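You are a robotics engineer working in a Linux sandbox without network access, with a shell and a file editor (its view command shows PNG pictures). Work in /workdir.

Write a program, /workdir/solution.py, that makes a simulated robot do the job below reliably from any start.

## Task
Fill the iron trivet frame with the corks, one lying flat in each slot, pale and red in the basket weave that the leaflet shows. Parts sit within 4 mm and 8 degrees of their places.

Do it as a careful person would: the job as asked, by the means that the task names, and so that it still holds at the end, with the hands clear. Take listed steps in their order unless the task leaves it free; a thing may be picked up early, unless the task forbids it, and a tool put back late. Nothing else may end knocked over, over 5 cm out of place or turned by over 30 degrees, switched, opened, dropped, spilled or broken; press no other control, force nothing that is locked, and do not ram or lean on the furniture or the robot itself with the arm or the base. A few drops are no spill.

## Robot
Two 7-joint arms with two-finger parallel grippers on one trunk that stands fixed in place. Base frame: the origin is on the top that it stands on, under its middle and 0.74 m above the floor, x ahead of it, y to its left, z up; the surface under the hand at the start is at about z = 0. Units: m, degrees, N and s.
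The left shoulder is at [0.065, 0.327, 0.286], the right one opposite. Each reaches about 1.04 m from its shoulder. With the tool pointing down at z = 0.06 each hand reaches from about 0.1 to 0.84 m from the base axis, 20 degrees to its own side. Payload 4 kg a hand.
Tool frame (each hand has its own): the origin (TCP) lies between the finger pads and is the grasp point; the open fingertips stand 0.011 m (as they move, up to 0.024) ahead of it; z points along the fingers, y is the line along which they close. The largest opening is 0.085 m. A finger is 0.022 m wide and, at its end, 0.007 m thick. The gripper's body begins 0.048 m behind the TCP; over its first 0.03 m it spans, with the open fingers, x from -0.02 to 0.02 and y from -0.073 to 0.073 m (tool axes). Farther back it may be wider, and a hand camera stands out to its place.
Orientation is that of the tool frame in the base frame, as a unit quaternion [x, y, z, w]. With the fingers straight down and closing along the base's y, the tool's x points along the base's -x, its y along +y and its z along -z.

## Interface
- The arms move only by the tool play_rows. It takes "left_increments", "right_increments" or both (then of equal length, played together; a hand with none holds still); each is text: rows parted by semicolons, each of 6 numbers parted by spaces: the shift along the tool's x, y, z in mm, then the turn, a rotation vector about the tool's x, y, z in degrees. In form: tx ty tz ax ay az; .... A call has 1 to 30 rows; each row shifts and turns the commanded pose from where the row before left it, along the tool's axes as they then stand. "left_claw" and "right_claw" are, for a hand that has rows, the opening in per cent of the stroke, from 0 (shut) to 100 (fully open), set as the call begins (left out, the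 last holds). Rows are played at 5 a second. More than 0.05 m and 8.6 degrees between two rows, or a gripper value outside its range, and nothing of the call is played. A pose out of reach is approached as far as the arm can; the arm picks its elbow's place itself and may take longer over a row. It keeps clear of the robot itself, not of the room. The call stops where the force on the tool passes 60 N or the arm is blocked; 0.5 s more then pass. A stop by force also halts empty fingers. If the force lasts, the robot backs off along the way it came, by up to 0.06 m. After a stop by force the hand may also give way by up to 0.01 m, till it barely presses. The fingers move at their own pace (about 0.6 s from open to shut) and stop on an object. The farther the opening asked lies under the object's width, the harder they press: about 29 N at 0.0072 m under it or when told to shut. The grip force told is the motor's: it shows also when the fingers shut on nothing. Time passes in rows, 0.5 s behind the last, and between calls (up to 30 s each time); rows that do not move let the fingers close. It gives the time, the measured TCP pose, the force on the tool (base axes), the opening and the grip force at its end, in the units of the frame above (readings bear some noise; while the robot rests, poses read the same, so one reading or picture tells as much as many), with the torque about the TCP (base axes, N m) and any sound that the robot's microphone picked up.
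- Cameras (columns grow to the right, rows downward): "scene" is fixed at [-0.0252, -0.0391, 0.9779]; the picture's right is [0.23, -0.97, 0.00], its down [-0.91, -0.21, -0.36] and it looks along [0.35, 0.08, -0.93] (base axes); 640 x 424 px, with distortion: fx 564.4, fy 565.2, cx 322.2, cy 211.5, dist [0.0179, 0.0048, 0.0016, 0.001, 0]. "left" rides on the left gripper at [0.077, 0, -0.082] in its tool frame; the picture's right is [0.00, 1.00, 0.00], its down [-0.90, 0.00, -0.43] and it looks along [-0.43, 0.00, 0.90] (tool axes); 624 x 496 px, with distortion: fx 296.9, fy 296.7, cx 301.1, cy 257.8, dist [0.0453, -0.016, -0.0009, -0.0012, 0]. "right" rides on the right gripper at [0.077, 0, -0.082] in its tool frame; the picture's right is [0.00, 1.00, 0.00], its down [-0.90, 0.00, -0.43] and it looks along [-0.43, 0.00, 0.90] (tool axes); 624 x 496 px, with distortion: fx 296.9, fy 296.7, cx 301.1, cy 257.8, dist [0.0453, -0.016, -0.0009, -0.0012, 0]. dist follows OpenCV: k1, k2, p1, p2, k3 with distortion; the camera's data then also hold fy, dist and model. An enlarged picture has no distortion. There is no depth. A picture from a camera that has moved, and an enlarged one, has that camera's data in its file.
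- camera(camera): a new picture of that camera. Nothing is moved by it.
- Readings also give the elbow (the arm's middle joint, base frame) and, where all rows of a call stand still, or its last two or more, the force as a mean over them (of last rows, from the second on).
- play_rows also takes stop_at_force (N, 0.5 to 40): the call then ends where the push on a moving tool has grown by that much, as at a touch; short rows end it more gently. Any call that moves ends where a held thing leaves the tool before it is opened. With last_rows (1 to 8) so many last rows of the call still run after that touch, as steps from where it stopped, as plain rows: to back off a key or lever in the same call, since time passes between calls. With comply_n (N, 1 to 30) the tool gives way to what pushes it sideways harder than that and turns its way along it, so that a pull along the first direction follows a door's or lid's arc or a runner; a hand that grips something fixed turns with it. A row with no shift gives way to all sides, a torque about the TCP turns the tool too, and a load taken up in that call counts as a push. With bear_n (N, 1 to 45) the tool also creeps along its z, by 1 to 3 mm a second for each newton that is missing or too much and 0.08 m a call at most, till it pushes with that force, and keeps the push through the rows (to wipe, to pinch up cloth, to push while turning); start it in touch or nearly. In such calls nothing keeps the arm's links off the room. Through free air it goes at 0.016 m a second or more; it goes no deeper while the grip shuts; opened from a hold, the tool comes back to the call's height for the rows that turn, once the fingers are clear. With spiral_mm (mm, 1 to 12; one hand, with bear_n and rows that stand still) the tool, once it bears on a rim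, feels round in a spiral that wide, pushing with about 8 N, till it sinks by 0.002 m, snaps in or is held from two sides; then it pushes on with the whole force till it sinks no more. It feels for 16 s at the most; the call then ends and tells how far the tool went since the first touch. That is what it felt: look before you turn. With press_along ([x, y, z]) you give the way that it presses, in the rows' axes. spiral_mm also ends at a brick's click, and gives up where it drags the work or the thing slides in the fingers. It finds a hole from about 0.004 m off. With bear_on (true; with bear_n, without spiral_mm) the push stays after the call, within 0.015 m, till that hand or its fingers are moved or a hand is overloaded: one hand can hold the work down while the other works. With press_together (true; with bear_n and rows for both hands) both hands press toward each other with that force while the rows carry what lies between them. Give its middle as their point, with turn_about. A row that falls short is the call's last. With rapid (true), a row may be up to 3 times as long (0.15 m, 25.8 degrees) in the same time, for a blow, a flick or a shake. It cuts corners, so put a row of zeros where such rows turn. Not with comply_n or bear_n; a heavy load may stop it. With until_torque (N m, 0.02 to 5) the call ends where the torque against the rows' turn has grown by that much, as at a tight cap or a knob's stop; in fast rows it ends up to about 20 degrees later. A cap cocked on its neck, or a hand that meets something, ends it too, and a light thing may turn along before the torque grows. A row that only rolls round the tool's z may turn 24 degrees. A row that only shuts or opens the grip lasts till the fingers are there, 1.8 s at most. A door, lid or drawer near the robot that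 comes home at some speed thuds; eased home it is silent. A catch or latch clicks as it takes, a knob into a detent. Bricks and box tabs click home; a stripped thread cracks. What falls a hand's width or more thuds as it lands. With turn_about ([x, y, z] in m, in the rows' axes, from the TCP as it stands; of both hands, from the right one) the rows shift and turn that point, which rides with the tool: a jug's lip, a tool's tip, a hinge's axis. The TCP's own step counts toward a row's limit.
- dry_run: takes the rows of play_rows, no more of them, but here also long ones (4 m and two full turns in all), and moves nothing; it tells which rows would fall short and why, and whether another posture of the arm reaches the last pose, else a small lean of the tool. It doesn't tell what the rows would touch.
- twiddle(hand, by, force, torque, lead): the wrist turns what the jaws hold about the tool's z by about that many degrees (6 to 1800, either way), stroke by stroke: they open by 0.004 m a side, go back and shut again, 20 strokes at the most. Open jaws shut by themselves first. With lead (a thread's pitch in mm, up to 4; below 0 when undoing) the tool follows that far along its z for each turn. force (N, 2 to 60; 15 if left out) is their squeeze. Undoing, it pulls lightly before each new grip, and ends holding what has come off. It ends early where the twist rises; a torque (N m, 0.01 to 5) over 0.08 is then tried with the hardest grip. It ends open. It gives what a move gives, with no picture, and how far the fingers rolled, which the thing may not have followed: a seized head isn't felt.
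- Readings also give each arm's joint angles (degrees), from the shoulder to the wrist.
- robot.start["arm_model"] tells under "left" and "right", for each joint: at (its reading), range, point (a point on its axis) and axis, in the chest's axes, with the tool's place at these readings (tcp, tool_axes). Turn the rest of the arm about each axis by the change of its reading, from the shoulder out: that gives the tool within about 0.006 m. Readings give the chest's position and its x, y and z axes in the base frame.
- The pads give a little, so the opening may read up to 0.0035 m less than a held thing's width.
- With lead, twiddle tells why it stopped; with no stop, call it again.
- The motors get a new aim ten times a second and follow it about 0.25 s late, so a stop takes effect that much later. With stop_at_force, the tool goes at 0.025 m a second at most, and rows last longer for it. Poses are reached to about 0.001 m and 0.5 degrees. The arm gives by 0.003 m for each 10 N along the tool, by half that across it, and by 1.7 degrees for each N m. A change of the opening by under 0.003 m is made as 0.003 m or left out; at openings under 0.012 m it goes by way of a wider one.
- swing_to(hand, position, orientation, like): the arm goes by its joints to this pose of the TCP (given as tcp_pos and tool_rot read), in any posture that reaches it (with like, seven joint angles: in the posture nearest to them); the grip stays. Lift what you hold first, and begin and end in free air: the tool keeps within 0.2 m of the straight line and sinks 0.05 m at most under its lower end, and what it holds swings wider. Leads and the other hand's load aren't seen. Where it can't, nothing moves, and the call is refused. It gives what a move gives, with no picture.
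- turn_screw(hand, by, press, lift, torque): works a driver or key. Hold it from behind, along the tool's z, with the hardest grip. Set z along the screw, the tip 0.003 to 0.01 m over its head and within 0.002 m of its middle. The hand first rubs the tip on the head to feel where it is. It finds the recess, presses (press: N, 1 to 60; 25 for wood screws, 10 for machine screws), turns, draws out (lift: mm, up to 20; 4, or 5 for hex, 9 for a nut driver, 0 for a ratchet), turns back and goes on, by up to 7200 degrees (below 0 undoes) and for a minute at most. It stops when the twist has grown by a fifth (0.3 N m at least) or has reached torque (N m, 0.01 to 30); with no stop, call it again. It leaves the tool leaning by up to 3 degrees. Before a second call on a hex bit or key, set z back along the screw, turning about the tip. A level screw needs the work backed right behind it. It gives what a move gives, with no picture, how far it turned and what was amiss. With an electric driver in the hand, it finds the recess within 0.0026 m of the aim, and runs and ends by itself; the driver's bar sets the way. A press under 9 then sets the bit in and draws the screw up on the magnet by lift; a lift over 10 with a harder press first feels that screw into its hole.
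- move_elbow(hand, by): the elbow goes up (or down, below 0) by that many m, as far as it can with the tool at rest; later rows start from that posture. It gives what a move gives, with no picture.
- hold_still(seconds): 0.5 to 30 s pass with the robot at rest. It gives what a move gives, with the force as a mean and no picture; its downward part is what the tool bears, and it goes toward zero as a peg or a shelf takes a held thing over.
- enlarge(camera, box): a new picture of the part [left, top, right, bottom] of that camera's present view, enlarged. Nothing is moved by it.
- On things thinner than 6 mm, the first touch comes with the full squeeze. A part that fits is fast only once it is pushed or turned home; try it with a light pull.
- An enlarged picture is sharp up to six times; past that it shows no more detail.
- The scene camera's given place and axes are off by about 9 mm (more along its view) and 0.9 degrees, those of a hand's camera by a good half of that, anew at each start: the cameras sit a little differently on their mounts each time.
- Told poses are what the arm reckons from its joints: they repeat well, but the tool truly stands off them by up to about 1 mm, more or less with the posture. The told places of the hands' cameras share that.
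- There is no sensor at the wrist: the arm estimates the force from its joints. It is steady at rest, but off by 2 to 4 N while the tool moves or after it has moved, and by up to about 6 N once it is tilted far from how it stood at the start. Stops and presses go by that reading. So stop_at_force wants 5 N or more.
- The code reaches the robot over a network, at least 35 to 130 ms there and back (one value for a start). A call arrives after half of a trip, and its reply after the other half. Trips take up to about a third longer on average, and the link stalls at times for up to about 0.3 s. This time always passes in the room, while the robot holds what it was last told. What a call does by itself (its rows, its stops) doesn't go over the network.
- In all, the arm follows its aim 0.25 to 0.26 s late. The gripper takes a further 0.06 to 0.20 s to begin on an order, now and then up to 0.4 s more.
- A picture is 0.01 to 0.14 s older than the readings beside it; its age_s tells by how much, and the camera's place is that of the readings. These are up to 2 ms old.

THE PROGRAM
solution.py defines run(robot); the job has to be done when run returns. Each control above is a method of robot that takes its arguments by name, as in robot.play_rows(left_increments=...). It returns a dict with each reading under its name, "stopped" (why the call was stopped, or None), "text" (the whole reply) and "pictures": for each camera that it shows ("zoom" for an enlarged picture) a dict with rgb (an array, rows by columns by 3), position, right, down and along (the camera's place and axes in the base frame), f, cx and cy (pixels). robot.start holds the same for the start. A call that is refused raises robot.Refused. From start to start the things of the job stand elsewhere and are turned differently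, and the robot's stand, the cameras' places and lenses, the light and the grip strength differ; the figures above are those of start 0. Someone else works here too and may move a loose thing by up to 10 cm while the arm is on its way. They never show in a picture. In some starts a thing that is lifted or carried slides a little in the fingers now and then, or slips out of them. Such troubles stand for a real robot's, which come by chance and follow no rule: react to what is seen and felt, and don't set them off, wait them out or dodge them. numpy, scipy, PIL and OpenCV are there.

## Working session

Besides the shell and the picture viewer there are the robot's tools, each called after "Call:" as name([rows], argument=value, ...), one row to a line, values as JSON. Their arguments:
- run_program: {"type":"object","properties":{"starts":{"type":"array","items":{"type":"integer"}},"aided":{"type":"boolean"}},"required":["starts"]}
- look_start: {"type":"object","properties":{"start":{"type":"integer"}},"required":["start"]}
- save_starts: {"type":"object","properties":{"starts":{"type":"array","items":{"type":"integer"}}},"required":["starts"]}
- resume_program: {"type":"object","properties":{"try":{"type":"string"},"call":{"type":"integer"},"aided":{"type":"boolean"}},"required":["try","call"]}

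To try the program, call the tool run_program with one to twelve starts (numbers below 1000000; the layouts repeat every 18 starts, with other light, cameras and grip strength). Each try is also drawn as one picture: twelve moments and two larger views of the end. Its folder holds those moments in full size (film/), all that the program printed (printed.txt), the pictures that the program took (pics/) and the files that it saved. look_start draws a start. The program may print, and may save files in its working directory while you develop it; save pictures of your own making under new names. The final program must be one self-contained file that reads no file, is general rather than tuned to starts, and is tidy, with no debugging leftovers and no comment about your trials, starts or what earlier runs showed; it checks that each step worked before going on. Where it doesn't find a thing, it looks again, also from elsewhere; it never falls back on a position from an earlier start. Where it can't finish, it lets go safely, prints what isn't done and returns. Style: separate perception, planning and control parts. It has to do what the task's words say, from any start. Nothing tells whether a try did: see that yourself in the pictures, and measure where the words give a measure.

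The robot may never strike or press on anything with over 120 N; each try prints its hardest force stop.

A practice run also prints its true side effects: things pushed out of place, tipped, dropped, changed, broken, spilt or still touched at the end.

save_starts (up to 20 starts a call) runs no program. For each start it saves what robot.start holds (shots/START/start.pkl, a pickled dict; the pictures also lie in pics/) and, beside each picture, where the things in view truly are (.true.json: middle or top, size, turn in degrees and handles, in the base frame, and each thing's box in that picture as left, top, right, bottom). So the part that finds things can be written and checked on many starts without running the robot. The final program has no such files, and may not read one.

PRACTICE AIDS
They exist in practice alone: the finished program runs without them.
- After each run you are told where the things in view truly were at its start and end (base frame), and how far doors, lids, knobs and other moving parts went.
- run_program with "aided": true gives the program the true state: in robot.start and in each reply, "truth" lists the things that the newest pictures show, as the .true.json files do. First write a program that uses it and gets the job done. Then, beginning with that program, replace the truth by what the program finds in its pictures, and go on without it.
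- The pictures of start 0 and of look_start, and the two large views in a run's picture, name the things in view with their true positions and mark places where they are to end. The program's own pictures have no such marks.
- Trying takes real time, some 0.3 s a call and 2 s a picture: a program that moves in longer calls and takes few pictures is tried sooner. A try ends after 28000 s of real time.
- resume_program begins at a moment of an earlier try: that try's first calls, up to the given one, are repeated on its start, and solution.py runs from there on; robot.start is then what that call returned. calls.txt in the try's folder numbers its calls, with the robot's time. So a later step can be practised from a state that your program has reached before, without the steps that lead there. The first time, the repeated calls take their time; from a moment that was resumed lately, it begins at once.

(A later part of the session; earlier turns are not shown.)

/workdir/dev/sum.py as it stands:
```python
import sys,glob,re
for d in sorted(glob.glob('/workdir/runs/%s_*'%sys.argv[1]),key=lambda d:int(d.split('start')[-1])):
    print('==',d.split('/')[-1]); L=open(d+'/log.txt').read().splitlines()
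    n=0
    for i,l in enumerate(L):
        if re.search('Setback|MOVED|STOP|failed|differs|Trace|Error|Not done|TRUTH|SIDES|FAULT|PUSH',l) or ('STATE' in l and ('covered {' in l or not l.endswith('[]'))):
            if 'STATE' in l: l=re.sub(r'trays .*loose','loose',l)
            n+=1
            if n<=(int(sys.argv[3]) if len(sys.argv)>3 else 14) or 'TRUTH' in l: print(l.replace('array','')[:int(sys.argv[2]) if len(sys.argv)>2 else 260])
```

Call:
run_program(starts=[16,17,8,3], aided=true)

```text
start 16: the program ran to its end; ended at 900 s after 542 calls; force stops 0; side effects: none; picture: runs/011_start16/film.png
truly, at the start (base frame, m): iron trivet frame middle [0.374, 0.003, 0.01], turned -100.0 degrees; pale cork middle [0.264, 0.297, 0.016], turned 83.0 degrees; pale cork middle [0.352, -0.243, 0.016], turned 2.0 degrees; wine-dyed cork middle [0.407, 0.22, 0.016], turned 104.0 degrees; pale cork middle [0.336, 0.373, 0.016], turned 98.0 degrees; pale cork middle [0.276, -0.172, 0.016], turned 108.0 degrees; wine-dyed cork middle [0.264, 0.373, 0.016], turned 81.0 degrees; wine-dyed cork middle [0.335, 0.221, 0.016], turned 3.0 degrees; pale cork middle [0.336, 0.297, 0.016], turned -14.0 degrees; pale cork middle [0.285, -0.323, 0.016], turned 4.0 degrees; wine-dyed cork middle [0.213, -0.328, 0.016], turned 93.0 degrees; wine-dyed cork middle [0.357, -0.319, 0.016], turned 98.0 degrees; pale cork middle [0.28, -0.247, 0.016], turned 4.0 degrees; pale cork middle [0.408, 0.372, 0.016], turned -8.0 degrees; wine-dyed cork middle [0.209, -0.252, 0.016], turned -11.0 degrees; wine-dyed cork middle [0.408, 0.296, 0.016], turned 5.0 degrees
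truly, at the end (base frame, m): iron trivet frame middle [0.374, 0.003, 0.01], turned -100.0 degrees; pale cork middle [0.403, -0.056, 0.02], turned -10.0 degrees; pale cork middle [0.447, 0.043, 0.02], turned 170.0 degrees; wine-dyed cork middle [0.363, -0.061, 0.02], turned 79.0 degrees; wine-dyed cork middle [0.379, 0.04, 0.02], turned 80.0 degrees; pale cork middle [0.421, 0.048, 0.02], turned 170.0 degrees; pale cork middle [0.3, -0.037, 0.02], turned 170.0 degrees; wine-dyed cork middle [0.367, -0.036, 0.02], turned 80.0 degrees; wine-dyed cork middle [0.422, -0.019, 0.02], turned -100.0 degrees; pale cork middle [0.428, -0.06, 0.02], turned -10.0 degrees; pale cork middle [0.327, -0.042, 0.02], turned -10.0 degrees; wine-dyed cork middle [0.325, 0.024, 0.02], turned -100.0 degrees; wine-dyed cork middle [0.385, 0.066, 0.02], turned -100.0 degrees; pale cork middle [0.361, 0.005, 0.02], turned -10.0 degrees; pale cork middle [0.319, 0.065, 0.02], turned -10.0 degrees; wine-dyed cork middle [0.321, -0.001, 0.02], turned -100.0 degrees
Setback: injected slip.
Setback: injected slip.
Setback: the slot is not free.
Setback: injected slip.
Done: a cork lies flat in each slot.
TRUTH worst mm/deg [2.3 1. ] n 15 clock 900.3

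start 17: the program ran to its end; ended at 819 s after 478 calls; force stops 0; side effects: none; picture: runs/011_start17/film.png
truly, at the start (base frame, m): iron trivet frame middle [0.284, 0.107, 0.01], turned 76.0 degrees; pale cork middle [0.252, 0.389, 0.016], turned 78.0 degrees; pale cork middle [0.341, -0.184, 0.016], turned -19.0 degrees; wine-dyed cork middle [0.245, 0.314, 0.016], turned 85.0 degrees; wine-dyed cork middle [0.389, 0.301, 0.016], turned 100.0 degrees; pale cork middle [0.33, 0.459, 0.016], turned 94.0 degrees; pale cork middle [0.295, -0.091, 0.016], turned 88.0 degrees; wine-dyed cork middle [0.258, 0.465, 0.016], turned 77.0 degrees; wine-dyed cork middle [0.317, 0.307, 0.016], turned -2.0 degrees; pale cork middle [0.324, 0.383, 0.016], turned -19.0 degrees; pale cork middle [0.25, -0.236, 0.016], turned -17.0 degrees; wine-dyed cork middle [0.181, -0.215, 0.016], turned 72.0 degrees; wine-dyed cork middle [0.319, -0.257, 0.016], turned 77.0 degrees; pale cork middle [0.272, -0.163, 0.016], turned -17.0 degrees; pale cork middle [0.402, 0.453, 0.016], turned -13.0 degrees; wine-dyed cork middle [0.204, -0.142, 0.016], turned -32.0 degrees
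truly, at the end (base frame, m): iron trivet frame middle [0.284, 0.107, 0.01], turned 76.0 degrees; pale cork middle [0.232, 0.172, 0.02], turned 166.0 degrees; pale cork middle [0.358, 0.142, 0.02], turned -13.0 degrees; wine-dyed cork middle [0.23, 0.107, 0.02], turned 76.0 degrees; wine-dyed cork middle [0.293, 0.145, 0.02], turned 76.0 degrees; pale cork middle [0.272, 0.111, 0.02], turned 166.0 degrees; pale cork middle [0.335, 0.042, 0.02], turned 166.0 degrees; wine-dyed cork middle [0.236, 0.132, 0.02], turned -105.0 degrees; wine-dyed cork middle [0.299, 0.17, 0.02], turned -102.0 degrees; pale cork middle [0.209, 0.072, 0.02], turned -14.0 degrees; pale cork middle [0.334, 0.149, 0.02], turned -14.0 degrees; wine-dyed cork middle [0.267, 0.044, 0.02], turned 76.0 degrees; wine-dyed cork middle [0.338, 0.107, 0.02], turned 76.0 degrees; pale cork middle [0.309, 0.049, 0.02], turned 166.0 degrees; pale cork middle [0.258, 0.167, 0.02], turned 167.0 degrees; wine-dyed cork middle [0.331, 0.082, 0.02], turned 75.0 degrees
Setback: injected slip.
Setback: injected slip.
Setback: injected slip.
Setback: injected slip.
Setback: the cork is not where it was seen.
Done: a cork lies flat in each slot.
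TRUTH worst mm/deg [1.9 2. ] n 15 clock 819.0

start 8: the program ran to its end; ended at 744 s after 473 calls; force stops 0; side effects: none; picture: runs/011_start8/film.png
truly, at the start (base frame, m): iron trivet frame middle [0.3, 0.055, 0.01], turned -8.0 degrees; pale cork middle [0.218, 0.34, 0.016], turned 79.0 degrees; pale cork middle [0.333, -0.214, 0.016], turned -3.0 degrees; wine-dyed cork middle [0.212, 0.264, 0.016], turned 86.0 degrees; wine-dyed cork middle [0.356, 0.254, 0.016], turned 101.0 degrees; pale cork middle [0.295, 0.411, 0.016], turned 95.0 degrees; pale cork middle [0.264, -0.136, 0.016], turned 103.0 degrees; wine-dyed cork middle [0.223, 0.416, 0.016], turned 77.0 degrees; wine-dyed cork middle [0.284, 0.259, 0.016], turned -1.0 degrees; pale cork middle [0.289, 0.335, 0.016], turned -18.0 degrees; pale cork middle [0.259, -0.288, 0.016], turned -1.0 degrees; wine-dyed cork middle [0.187, -0.286, 0.016], turned 87.0 degrees; wine-dyed cork middle [0.331, -0.29, 0.016], turned 92.0 degrees; pale cork middle [0.261, -0.212, 0.016], turned -1.0 degrees; pale cork middle [0.367, 0.406, 0.016], turned -12.0 degrees; wine-dyed cork middle [0.189, -0.21, 0.016], turned -16.0 degrees
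truly, at the end (base frame, m): iron trivet frame middle [0.3, 0.055, 0.01], turned -8.0 degrees; pale cork middle [0.361, 0.112, 0.02], turned -97.0 degrees; pale cork middle [0.346, 0.01, 0.02], turned 83.0 degrees; wine-dyed cork middle [0.32, 0.105, 0.02], turned -8.0 degrees; wine-dyed cork middle [0.262, 0.061, 0.02], turned -8.0 degrees; pale cork middle [0.357, 0.087, 0.02], turned 82.0 degrees; pale cork middle [0.241, -0.002, 0.02], turned 82.0 degrees; wine-dyed cork middle [0.365, 0.047, 0.02], turned 172.0 degrees; wine-dyed cork middle [0.295, 0.108, 0.02], turned -8.0 degrees; pale cork middle [0.258, 0.126, 0.02], turned -98.0 degrees; pale cork middle [0.302, 0.068, 0.02], turned 83.0 degrees; wine-dyed cork middle [0.236, 0.064, 0.02], turned 172.0 degrees; wine-dyed cork middle [0.306, 0.002, 0.02], turned 172.0 degrees; pale cork middle [0.299, 0.043, 0.02], turned 83.0 degrees; pale cork middle [0.254, 0.101, 0.02], turned -98.0 degrees; wine-dyed cork middle [0.28, 0.005, 0.02], turned -8.0 degrees
Setback: injected slip.
Setback: injected slip.
Setback: injected slip.
Setback: injected slip.
Setback: the cork is not seen lying flat in its slot.
Done: a cork lies flat in each slot.
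TRUTH worst mm/deg [1.5 1. ] n 15 clock 744.1

start 3: the program ran to its end; ended at 757 s after 459 calls; force stops 0; side effects: none; picture: runs/011_start3/film.png
truly, at the start (base frame, m): iron trivet frame middle [0.325, 0.501, 0.01], turned -90.0 degrees; pale cork middle [0.191, 0.807, 0.016], turned 64.0 degrees; pale cork middle [0.334, 0.266, 0.016], turned 4.0 degrees; wine-dyed cork middle [0.166, 0.735, 0.016], turned 71.0 degrees; wine-dyed cork middle [0.303, 0.688, 0.016], turned 86.0 degrees; pale cork middle [0.284, 0.856, 0.016], turned 80.0 degrees; pale cork middle [0.254, 0.335, 0.016], turned 111.0 degrees; wine-dyed cork middle [0.216, 0.879, 0.016], turned 62.0 degrees; wine-dyed cork middle [0.234, 0.712, 0.016], turned -16.0 degrees; pale cork middle [0.259, 0.784, 0.016], turned -33.0 degrees; pale cork middle [0.27, 0.183, 0.016], turned 6.0 degrees; wine-dyed cork middle [0.198, 0.176, 0.016], turned 95.0 degrees; wine-dyed cork middle [0.342, 0.191, 0.016], turned 100.0 degrees; pale cork middle [0.262, 0.259, 0.016], turned 6.0 degrees; pale cork middle [0.352, 0.832, 0.016], turned -27.0 degrees; wine-dyed cork middle [0.191, 0.251, 0.016], turned -9.0 degrees
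truly, at the end (base frame, m): iron trivet frame middle [0.325, 0.501, 0.01], turned -90.0 degrees; pale cork middle [0.363, 0.553, 0.02], turned 0.0 degrees; pale cork middle [0.338, 0.501, 0.02], turned 180.0 degrees; wine-dyed cork middle [0.377, 0.488, 0.02], turned 89.0 degrees; wine-dyed cork middle [0.377, 0.513, 0.02], turned 90.0 degrees; pale cork middle [0.363, 0.449, 0.02], turned 0.0 degrees; pale cork middle [0.287, 0.553, 0.02], turned 180.0 degrees; wine-dyed cork middle [0.324, 0.437, 0.02], turned -90.0 degrees; wine-dyed cork middle [0.325, 0.565, 0.02], turned -90.0 degrees; pale cork middle [0.39, 0.553, 0.02], turned 180.0 degrees; pale cork middle [0.26, 0.45, 0.02], turned 0.0 degrees; wine-dyed cork middle [0.274, 0.488, 0.02], turned -90.0 degrees; wine-dyed cork middle [0.324, 0.54, 0.02], turned 90.0 degrees; pale cork middle [0.312, 0.501, 0.02], turned 0.0 degrees; pale cork middle [0.389, 0.449, 0.02], turned 0.0 degrees; wine-dyed cork middle [0.273, 0.513, 0.02], turned -90.0 degrees
Setback: injected slip.
Setback: injected slip.
Setback: the cork is not where it was seen.
Setback: the cork is not where it was seen.
Done: a cork lies flat in each slot.
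TRUTH worst mm/deg [1.4 1. ] n 15 clock 756.9
```

```bash
cd /workdir; python3 dev/sum.py 011 210 30 | grep -v "injected"
```

```text
== 011_start3
 253.6 FAULT slip_way [326.5 648.2  76. ]
 277.9 STATE frame [324.3 501.2  89.8] filled 7 covered set() loose Counter({'pale': 6, 'red': 5}) [('red', ([325., 639.,  22.]), 50, -2, 0.96)]
 304.6 STATE frame [324.4 501.2  89.9] filled 7 covered set() loose Counter({'pale': 6, 'red': 5}) [('red', ([324., 639.,  22.]), 50, 0, 0.97)]
 364.5 FAULT slip_way [316.1 461.2  76. ]
 383.8 STATE frame [324.8 501.   89.8] filled 9 covered set() loose Counter({'pale': 5, 'red': 4}) [('pale', ([316., 462.,  42.]), 88, 2, 0.99)]
 400.5 STATE frame [324.6 501.4  89.9] filled 8 covered {(1, 0, 1), (1, 1, 1)} loose Counter({'pale': 5, 'red': 5}) [('pale', ([315., 462.,  43.]), 88, 1, 1.0), ('red', ([338., 451.,  41.]), 90, 1, 0.65)]
 411.8 PRINT Setback: the cork is not where it was seen.
 433.8 STATE frame [324.2 501.6  89.9] filled 8 covered {(1, 0, 1), (1, 1, 1)} loose Counter({'pale': 5, 'red': 5}) [('pale', ([315., 462.,  42.]), 88, 0, 0.99), ('red', ([336., 450.,  36.]), 89, -8, 0.6)]
 457.2 PRINT Setback: the cork is not where it was seen.
 466.5 STATE frame [325.  501.8  89.9] filled 8 covered {(1, 0, 1), (1, 1, 1)} loose Counter({'pale': 5, 'red': 4}) [('pale', ([316., 462.,  43.]), 88, 0, 0.99)]
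 565.0 FAULT frame [-43.2 -55.3] -11.898419507103554
 715.3 STATE frame [324.7 501.3  89.9] filled 17 covered {(2, 1, -1)} loose Counter({'red': 1}) [('red', ([273., 488.,  19.]), -2, -7, 0.79)]
 715.3 PUSH (2, 1, -1) [273.3 488.5  19.3] -7 ['pos [274. 488.  51.] yaw -90 lean 0', 'pos [281. 488.  51.] yaw -90 lean 0']
 736.9 PUSH (2, 1, -1) [273.8 489.8  19.3] -6 ['pos [274. 488.  51.] yaw -90 lean 0', 'pos [281. 488.  51.] yaw -90 lean 0']
 756.9 PRINT TRUTH worst mm/deg [1.4 1. ] n 15 clock 756.9
== 011_start8
 125.2 FAULT slip_over [244.1  23.4  76. ]
 142.2 STATE frame [300.8  55.2  -7.6] filled 1 covered set() loose Counter({'pale': 9, 'red': 8}) [('pale', ([249.,  22.,  26.]), 169, -14, 0.97)]
 152.0 STATE frame [300.8  55.4  -7.6] filled 1 covered {(0, 0, 1)} loose Counter({'pale': 9, 'red': 8}) [('pale', ([249.,  22.,  25.]), 169, -12, 0.96), ('pale', ([ 336., -136.,   13.]), 77, 25, 0.61)]
 152.0 PUSH (0, 0, 1) [249.3  22.1  25.3] -12 ['pos [249.  23.  44.] yaw 82 lean 0', 'pos [236.  25.  44.] yaw 82 lean 0']
 159.3 PUSH (0, 0, 1) [249.3  21.6  26.8] -14 ['pos [249.  23.  44.] yaw 82 lean 0', 'pos [236.  24.  44.] yaw 82 lean 0']
 199.9 FAULT slip_over [281.2   5.2  76. ]
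 266.2 FAULT frame [-13.8  10.7] 12.72700086195973
 295.9 FAULT slip_lift [ 261.7 -212.2   76. ]
 319.8 STATE frame [301.3  55.3  -7.6] filled 5 covered set() loose Counter({'pale': 7, 'red': 6}) [('red', ([356., 252.,  19.]), 2, 12, 0.67)]
 377.1 FAULT slip_way [349.1 295.4  79.6]
 507.4 FAULT across -0.008294090494546593
 636.3 FAULT along 0.006329044122492302
 640.5 MOVED pale cork [0.36, 0.085, 0.025] 130.0 104
 640.5 PRINT Setback: the cork is not seen lying flat in its slot.
 660.8 STATE frame [301.1  55.2  -7.6] filled 16 covered {(2, 2, -1)} loose Counter({'pale': 2}) [('pale', ([361.,  85.,  26.]), 168, -15, 1.0)]
 660.8 PUSH (2, 2, -1) [360.7  85.3  26.4] -15 ['pos [360.  87.  51.] yaw 82 lean 0', 'pos [350.  88.  51.] yaw 82 lean 0']
 674.1 PUSH (2, 2, -1) [360.9  84.7  27.1] -15 ['pos [361.  87.  51.] yaw 82 lean 0', 'pos [350.  88.  51.] yaw 82 lean 0']
 744.1 PRINT TRUTH worst mm/deg [1.5 1. ] n 15 clock 744.1
== 011_start16
  65.2 FAULT frame [-21.3  88. ] -8.135385567586596
 141.6 FAULT slip_way [416.7 113.9  76. ]
 161.6 MOVED wine-dyed cork [0.416, 0.111, 0.011] 92.0 90
 167.0 STATE frame [373.4   3.1  79.7] filled 3 covered set() loose Counter({'pale': 8, 'red': 7}) [('red', ([416., 111.,  12.]), 2, 1, 0.87)]
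 194.8 STATE frame [373.9   2.9  79.7] filled 3 covered set() loose Counter({'pale': 8, 'red': 7}) [('red', ([417., 111.,  13.]), 181, 0, 0.83), ('pale', ([ 348., -163.,   20.]), 77, 13, 0.74)]
 347.2 FAULT slip_way [350.6 -26.4  76. ]
 361.7 MOVED pale cork [0.36, -0.001, 0.032] 64.0 180
 366.4 STATE frame [373.    2.9  79.7] filled 9 covered set() loose Counter({'pale': 4, 'red': 4}) [('red', ([416., 111.,  12.]), 2, 0, 0.86)]
 381.9 STATE frame [373.6   2.9  79.8] filled 9 covered {(1, 1, 1)} loose Counter({'pale': 4, 'red': 4}) [('red', ([416., 111.,  11.]), 182, 0, 0.9)]
 429.4 STATE frame [373.7   2.7  79.7] filled 10 covered {(1, 1, 1)} loose Counter({'pale': 4, 'red': 3}) []
 451.7 MOVED pale cork [0.372, 0.06, 0.032] -84.0 45
 451.7 PRINT Setback: the slot is not free.
 470.1 MOVED wine-dyed cork [0.403, 0.229, 0.016] -101.0 90
 475.3 STATE frame [373.7   2.7  79.7] filled 10 covered {(1, 1, 1)} loose Counter({'pale': 5, 'red': 3}) [('pale', ([372.,  62.,  35.]), 77, -13, 0.81)]
 488.5 STATE frame [373.6   2.7  79.8] filled 10 covered {(1, 2, 1)} loose Counter({'pale': 5, 'red': 3}) [('pale', ([ 206., -173.,   22.]), 169, 9, 0.94), ('pale', ([372.,  60.,  30.]), 83, -37, 0.85)]
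 504.1 PICK right pale [372.  59.  32.] SIDES pos [373.  68.  50.] yaw -97 lean -26 off [ 0.  -0.  19.5] cost 12.4 sup 1.00 err [-0.4 -0.6  0.2]
 526.4 MOVED pale cork [0.334, 0.231, 0.016] -7.0 90
 531.4 STATE frame [373.6   2.7  79.8] filled 10 covered {(1, 2, 1)} loose Counter({'pale': 5, 'red': 3}) [('pale', ([ 206., -173.,   22.]), 169, 9, 0.94)]
 628.3 FAULT across 0.006503820342522971
 644.3 FAULT slip_lift [ 213.9 -253.5   74.8]
 745.5 FAULT along 0.004952639488144877
 749.7 MOVED wine-dyed cork [0.322, 0.024, 0.025] -89.0 104
 841.3 STATE frame [374.3   3.4  79.8] filled 17 covered {(2, 1, 1)} loose Counter({'red': 1}) [('red', ([323.,  24.,  26.]), -4, -15, 0.97)]
 841.3 PUSH (2, 1, 1) [323.   23.7  26.1] -15 ['pos [324.  26.  51.] yaw -100 lean 0', 'pos [333.  24.  51.] yaw -100 lean 0']
 858.0 PUSH (2, 1, 1) [322.9  24.1  26.3] -14 ['pos [324.  25.  51.] yaw -100 lean 0', 'pos [333.  23.  51.] yaw -100 lean 0']
 900.3 PRINT TRUTH worst mm/deg [2.3 1. ] n 15 clock 900.3
== 011_start17
 115.0 FAULT across 0.007670281974603221
 174.0 FAULT slip_way [ 276.9 -141.5   76. ]
 190.4 MOVED pale cork [0.285, -0.118, 0.016] -13.0 90
 289.6 FAULT slip_over [274.5  70.4  76. ]
 325.3 STATE frame [283.7 108.3  76.4] filled 7 covered set() loose Counter({'pale': 6, 'red': 5}) [('red', ([266.,  75.,  27.]), 157, 16, 0.98)]
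 336.5 STATE frame [283.8 108.2  76.4] filled 7 covered {(1, 0, 1)} loose Counter({'pale': 6, 'red': 5}) [('red', ([266.,  75.,  26.]), 158, 15, 0.97)]
 336.5 PUSH (1, 0, 1) [265.8  75.2  26.3] 15 ['pos [266.  72.  51.] yaw -104 lean 0', 'pos [282.  68.  51.] yaw -104 lean 0']
 355.8 PUSH (1, 0, 1) [265.7  74.8  26.7] 16 ['pos [265.  72.  51.] yaw -104 lean 0', 'pos [282.  68.  51.] yaw -104 lean 0']
 401.9 FAULT slip_over [296.2 105.   76. ]
 419.7 STATE frame [283.6 108.1  76.5] filled 8 covered set() loose Counter({'pale': 6, 'red': 4}) [('pale', ([297., 106.,  26.]), 78, 14, 1.0)]
 445.9 STATE frame [283.7 108.3  76.5] filled 8 covered {(1, 1, -1)} loose Counter({'pale': 6, 'red': 4}) [('pale', ([297., 106.,  26.]), 78, 14, 1.0)]
 445.9 PUSH (1, 1, -1) [296.6 106.3  25.7] 14 ['pos [296. 106.  51.] yaw 166 lean 0', 'pos [294.  98.  51.] yaw 166 lean 0']
 461.3 PUSH (1, 1, -1) [296.3 105.7  25.8] 14 ['pos [296. 105.  51.] yaw 166 lean 0', 'pos [294.  97.  51.] yaw 166 lean 0']
 505.0 FAULT across -0.009231620172554295
 524.4 FAULT slip_way [316.8 185.   76. ]
 572.3 FAULT cork 0.08199161040626536
 580.9 PRINT Setback: the cork is not where it was seen.
 764.0 STATE frame [283.8 108.1  76.5] filled 17 covered {(1, 0, -1)} loose Counter({'red': 1}) [('red', ([268.,  44.,  20.]), 167, -6, 0.85)]
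 764.0 PUSH (1, 0, -1) [268.1  44.3  19.8] -6 ['pos [268.  45.  51.] yaw -104 lean 0', 'pos [261.  47.  51.] yaw -104 lean 0']
 776.4 PUSH (1, 0, -1) [268.4  45.3  20.6] -5 ['pos [268.  45.  51.] yaw -104 lean 0', 'pos [261.  47.  51.] yaw -104 lean 0']
 819.0 PRINT TRUTH worst mm/deg [1.9 2. ] n 15 clock 819.0
```

```bash
cd /workdir; wc -l src/*.py; cat src/p0_model.py; ls dev runs
```

```text
  280 src/p0_model.py
  625 src/p1_perception.py
  376 src/p2_planning.py
  554 src/p3_control.py
 1835 total
"""Fill the iron trivet frame with corks in the basket weave that the leaflet shows.

Each cork is gripped by its flat ends, so that the jaws centre it lengthwise, where
the slots are tight. The hand cameras are first calibrated on the frame. Above the
slot, cork and frame are measured in one picture, and every step is checked.

Parts: the model of the things, perception, planning, control.
Lengths are in metres and angles in degrees, in the base frame unless noted.
"""
from collections import Counter
from contextlib import suppress
from dataclasses import dataclass, field, replace
from functools import partial
from itertools import cycle, islice, product

import cv2
import numpy as np
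from scipy.ndimage import gaussian_filter1d
from scipy.optimize import least_squares
from scipy.spatial.transform import Rotation

# ======================================================================================
# Model: the things and the hand
# ======================================================================================

CORK_RADIUS = 0.011
CORK_HALF = 0.023
CORK_BEVEL = 0.0012
PAD_GIVE = 0.0006  # how much of each end a pad hides

FRAME_HALF = 0.084
FRAME_TOP = 0.019
FRAME_FEET = 0.006
CELL_PITCH = 0.052
SEAT_HEIGHT = 0.020  # of the axis of a cork that lies in a slot

TRAY_HALF = 0.122
TRAY_FLOOR = 0.005
TRAY_RIM = 0.014

BOARD_WIDTH = 0.42  # the leaflet stands on a board that leans back
BOARD_TOP = 0.28
BOARD_LEAN = 26.0

# The leaflet's weave: three rows of three cells, two corks in each. Pale corks lie
# along the rows and red ones across them. The leaflet fills it row by row.
WEAVE = (("pale", "red", "pale"), ("red", "pale", "red"), ("pale", "red", "pale"))
SLOTS = [(row, cell, side) for row in range(3) for cell in range(3) for side in (-1, 1)]

STROKE = 0.085
PAD_THICKNESS = 0.0075
CAMERA_PLACE = np.array([0.077, 0.0, -0.082])  # in the tool frame
CAMERA_TILT = 25.5
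UP = np.array([0.0, 0.0, 1.0])


def turn(axis, degrees):
    """Rotation matrix about the axis "x", "y" or "z"; degrees may be an array."""
    angle = np.radians(degrees)
    k = "xyz".index(axis)
    i, j = (k + 1) % 3, (k + 2) % 3
    matrix = np.zeros(np.shape(angle) + (3, 3))
    matrix[..., k, k] = 1.0
    matrix[..., i, i] = matrix[..., j, j] = np.cos(angle)
    matrix[..., j, i] = np.sin(angle)
    matrix[..., i, j] = -np.sin(angle)
    return matrix


def wrap(degrees, period=360.0):
    return (degrees + period / 2) % period - period / 2


def unit(vectors):
    return vectors / np.maximum(np.linalg.norm(vectors, axis=-1, keepdims=True), 1e-12)


def heading(vector):
    return np.degrees(np.arctan2(vector[1], vector[0]))


def box_points(xs, ys, zs):
    return np.array([(x, y, z) for x in xs for y in ys for z in zs], float)


def fingertip_reach(opening):
    """How far the fingertips stand ahead of the TCP: they swing on parallel links."""
    link, spread = 0.0567, 0.0371 - (STROKE - opening) / 2
    return np.sqrt(link**2 - spread**2) - 0.0319


def slot_colour(slot):
    return WEAVE[slot[0]][slot[1]]


@dataclass
class Pose:
    position: np.ndarray
    axes: np.ndarray

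    def to_base(self, points):
        return points @ self.axes.T + self.position

    def to_local(self, points):
        return (points - self.position) @ self.axes

    def carrying(self, other):
        """The pose in the base frame of one that is given in this frame."""
        return Pose(self.to_base(other.position), self.axes @ other.axes)

    def inverse(self):
        return Pose(-self.position @ self.axes, self.axes.T)

    def shifted(self, by):
        return Pose(self.position + by, self.axes)

    def gap_to(self, other):
        """The distance and the angle between two poses."""
        angle = Rotation.from_matrix(self.axes.T @ other.axes).magnitude()
        return np.linalg.norm(self.position - other.position), np.degrees(angle)


@dataclass(eq=False)
class Cork:
    colour: str
    centre: np.ndarray
    yaw: float  # heading of its axis
    tilt: float = 0.0  # rise of its axis
    support: float = 0.0  # share of its outline that the pictures bear out
    failures: Counter = field(default_factory=Counter)  # of each way to grip it where it lies

    @classmethod
    def at(cls, colour, pose):
        axis = pose.axes[:, 0]
        return cls(colour, pose.position, heading(axis), np.degrees(np.arcsin(axis[2])))

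    @property
    def pose(self):
        return Pose(self.centre, turn("z", self.yaw) @ turn("y", -self.tilt))

    @property
    def axis(self):
        return self.pose.axes[:, 0]

    def gap_to(self, other):
        """The distance between the middles and the angle between the axes."""
        angle = np.degrees(np.arccos(min(1.0, abs(self.axis @ other.axis))))
        return np.linalg.norm(self.centre - other.centre), angle

    def is_near(self, other, distance, angle):
        apart, turned = self.gap_to(other)
        return self.colour == other.colour and apart < distance and turned < angle

    def overlaps(self, other):
        along = np.linspace(-0.013, 0.013, 7)[:, None]
        mine, theirs = self.centre + along * self.axis, other.centre + along * other.axis
        return np.linalg.norm(mine[:, None] - theirs, axis=-1).min() < 0.016

    def height_at(self, points, margin):
        """The height of its upper side, widened by margin, at points; 0 beside it."""
        along, across, _ = ((points - self.centre) @ turn("z", self.yaw)).T
        across = np.maximum(np.abs(across) - margin, 0.0)
        sine, cosine = np.sin(np.radians(self.tilt)), np.cos(np.radians(self.tilt))
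        extent = CORK_HALF * cosine + CORK_RADIUS * abs(sine) + margin
        bulge = np.sqrt(np.maximum(CORK_RADIUS**2 - across**2, 0.0))
        top = self.centre[2] + np.clip(along / cosine, -CORK_HALF, CORK_HALF) * sine + bulge
        return np.where((np.abs(along) < extent) & (across < CORK_RADIUS), top, 0.0)


@dataclass
class Square:
    """Something square that lies on the table: a tray or the frame."""

    x: float
    y: float
    yaw: float

    @property
    def pose(self):
        return Pose(np.array([self.x, self.y, 0.0]), turn("z", self.yaw))

    def reach_of(self, points):
        """Half the side of the smallest square about the middle that holds each point."""
        return np.abs(self.pose.to_local(points)[..., :2]).max(axis=-1)


class Frame(Square):
    """The trivet frame; its yaw is the heading of the rows."""

    def seat(self, slot):
        """The cork that belongs in a slot, lying in its place."""
        row, cell, side = slot
        pale = slot_colour(slot) == "pale"
        place = np.array([(cell - 1) * CELL_PITCH, (row - 1) * CELL_PITCH, SEAT_HEIGHT])
        place[1 if pale else 0] += side * CELL_PITCH / 4
        return Cork(slot_colour(slot), self.pose.to_base(place), self.yaw + (0 if pale else 90))

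    def turned_toward(self, yaw):
        """The same frame, which looks alike from both ends, with its yaw nearest to yaw."""
        return Frame(self.x, self.y, yaw + wrap(self.yaw - yaw, 180))


@dataclass
class Board:
    """A leaning board. Its pose lies in the middle of its foot, with x pointing into it."""

    foot: Pose
    half_width: float

    def distance(self, points):
        depth, along, height = np.moveaxis(self.foot.to_local(points), -1, 0)
        lean = np.radians(BOARD_LEAN)
        ahead = height * np.sin(lean) - depth * np.cos(lean)
        outside = np.stack([ahead, np.abs(along) - self.half_width, height - BOARD_TOP])
        return np.linalg.norm(np.maximum(outside, 0.0), axis=0)


@dataclass
class World:
    """What is known of the table."""

    frame: Frame = None
    trays: list = field(default_factory=list)
    boards: list = field(default_factory=list)
    loose: list = field(default_factory=list)  # corks that are neither seated nor held
    filled: set = field(default_factory=set)
    covered: set = field(default_factory=set)  # slots that are neither filled nor seen empty

    def seated(self):
        return [self.frame.seat(slot) for slot in self.filled]

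    def slot_of(self, cork):
        """The slot in which a cork lies as it should, or None."""
        return next((s for s in SLOTS if cork.is_near(self.frame.seat(s), 0.0035, 5)), None)

    def is_print(self, eye, point):
        """Whether what seems to lie at a point is really a picture on a board before it."""
        sight = np.linspace(point, eye, 60)
        return any(board.distance(sight).min() == 0 for board in self.boards)

    def add_board(self, new):
        """Note a board; of two sightings of the same one, the more definite is kept."""
        for i, old in enumerate(self.boards):
            depth, along, _ = old.foot.to_local(new.foot.position)
            if abs(depth) < 0.04 and abs(along) < BOARD_WIDTH * 0.8:
                self.boards[i] = min(old, new, key=lambda board: board.half_width)
                return
        self.boards.append(new)

    def is_on_frame(self, cork):
        return self.frame is not None and self.frame.reach_of(cork.centre) < FRAME_HALF + 0.005

    def is_on_tray(self, cork):
        return any(tray.reach_of(cork.centre) < TRAY_HALF for tray in self.trays)

    def lies_flat(self, cork):
        low = cork.centre[2] < TRAY_FLOOR + CORK_RADIUS + 0.004
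        return low and abs(cork.tilt) < 7 and not self.is_on_frame(cork)

    def ground(self, points, without=None):
        """The height of whatever is under each point, apart from the cork without."""
        height = np.where(self.frame.reach_of(points) < FRAME_HALF + 0.001, FRAME_TOP, 0.0)
        for tray in self.trays:
            inward = TRAY_HALF - tray.reach_of(points)
            level = np.where(inward < 0.008, TRAY_RIM, TRAY_FLOOR)
            height = np.maximum(height, np.where(inward > -0.002, level, 0.0))
        for cork in self.loose + self.seated():
            if cork is not without and np.linalg.norm(cork.centre - points.mean(axis=0)) < 0.12:
                height = np.maximum(height, cork.height_at(points, 0.001))
        return height

    def take_in(self, found, in_sight):
        """Let newly found corks stand for the known ones that were in sight."""
        for new, old in product(found, self.loose):
            if new.is_near(old, 0.006, 10):
                new.failures = old.failures
        unseen = [c for c in self.loose if c not in in_sight]
        self.loose = found + [c for c in unseen if not any(c.overlaps(new) for new in found)]


dev:
base.py
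built.py
cal6.pkl
cal8.pkl
ed.py
exp1.py
exp2.py
exp3.py
fault.py
lib.py
make.py
sum.py
t1.py
t10.py
t11.py
t12.py
t13.py
t14.py
t15.py
t16.py
t2.py
t20.py
t21.py
t22.py
t23.py
t24.py
t25.py
t26.py
t27.py
t28.py
t29.py
t3.py
t30.py
t31.py
t4.py
t5.py
t6.py
t7.py
t8.py
t9.py
tail.py
vis0.py

runs:
002_start14
003_start0
004_start8
005_start8
006_start1
006_start12
006_start13
006_start14
006_start3
008_start0
008_start3
009_start0
009_start1
009_start2
009_start4
009_start5
009_start6
010_start10
010_start11
010_start12
010_start13
010_start14
010_start15
010_start7
010_start9
011_start16
011_start17
011_start3
011_start8
```

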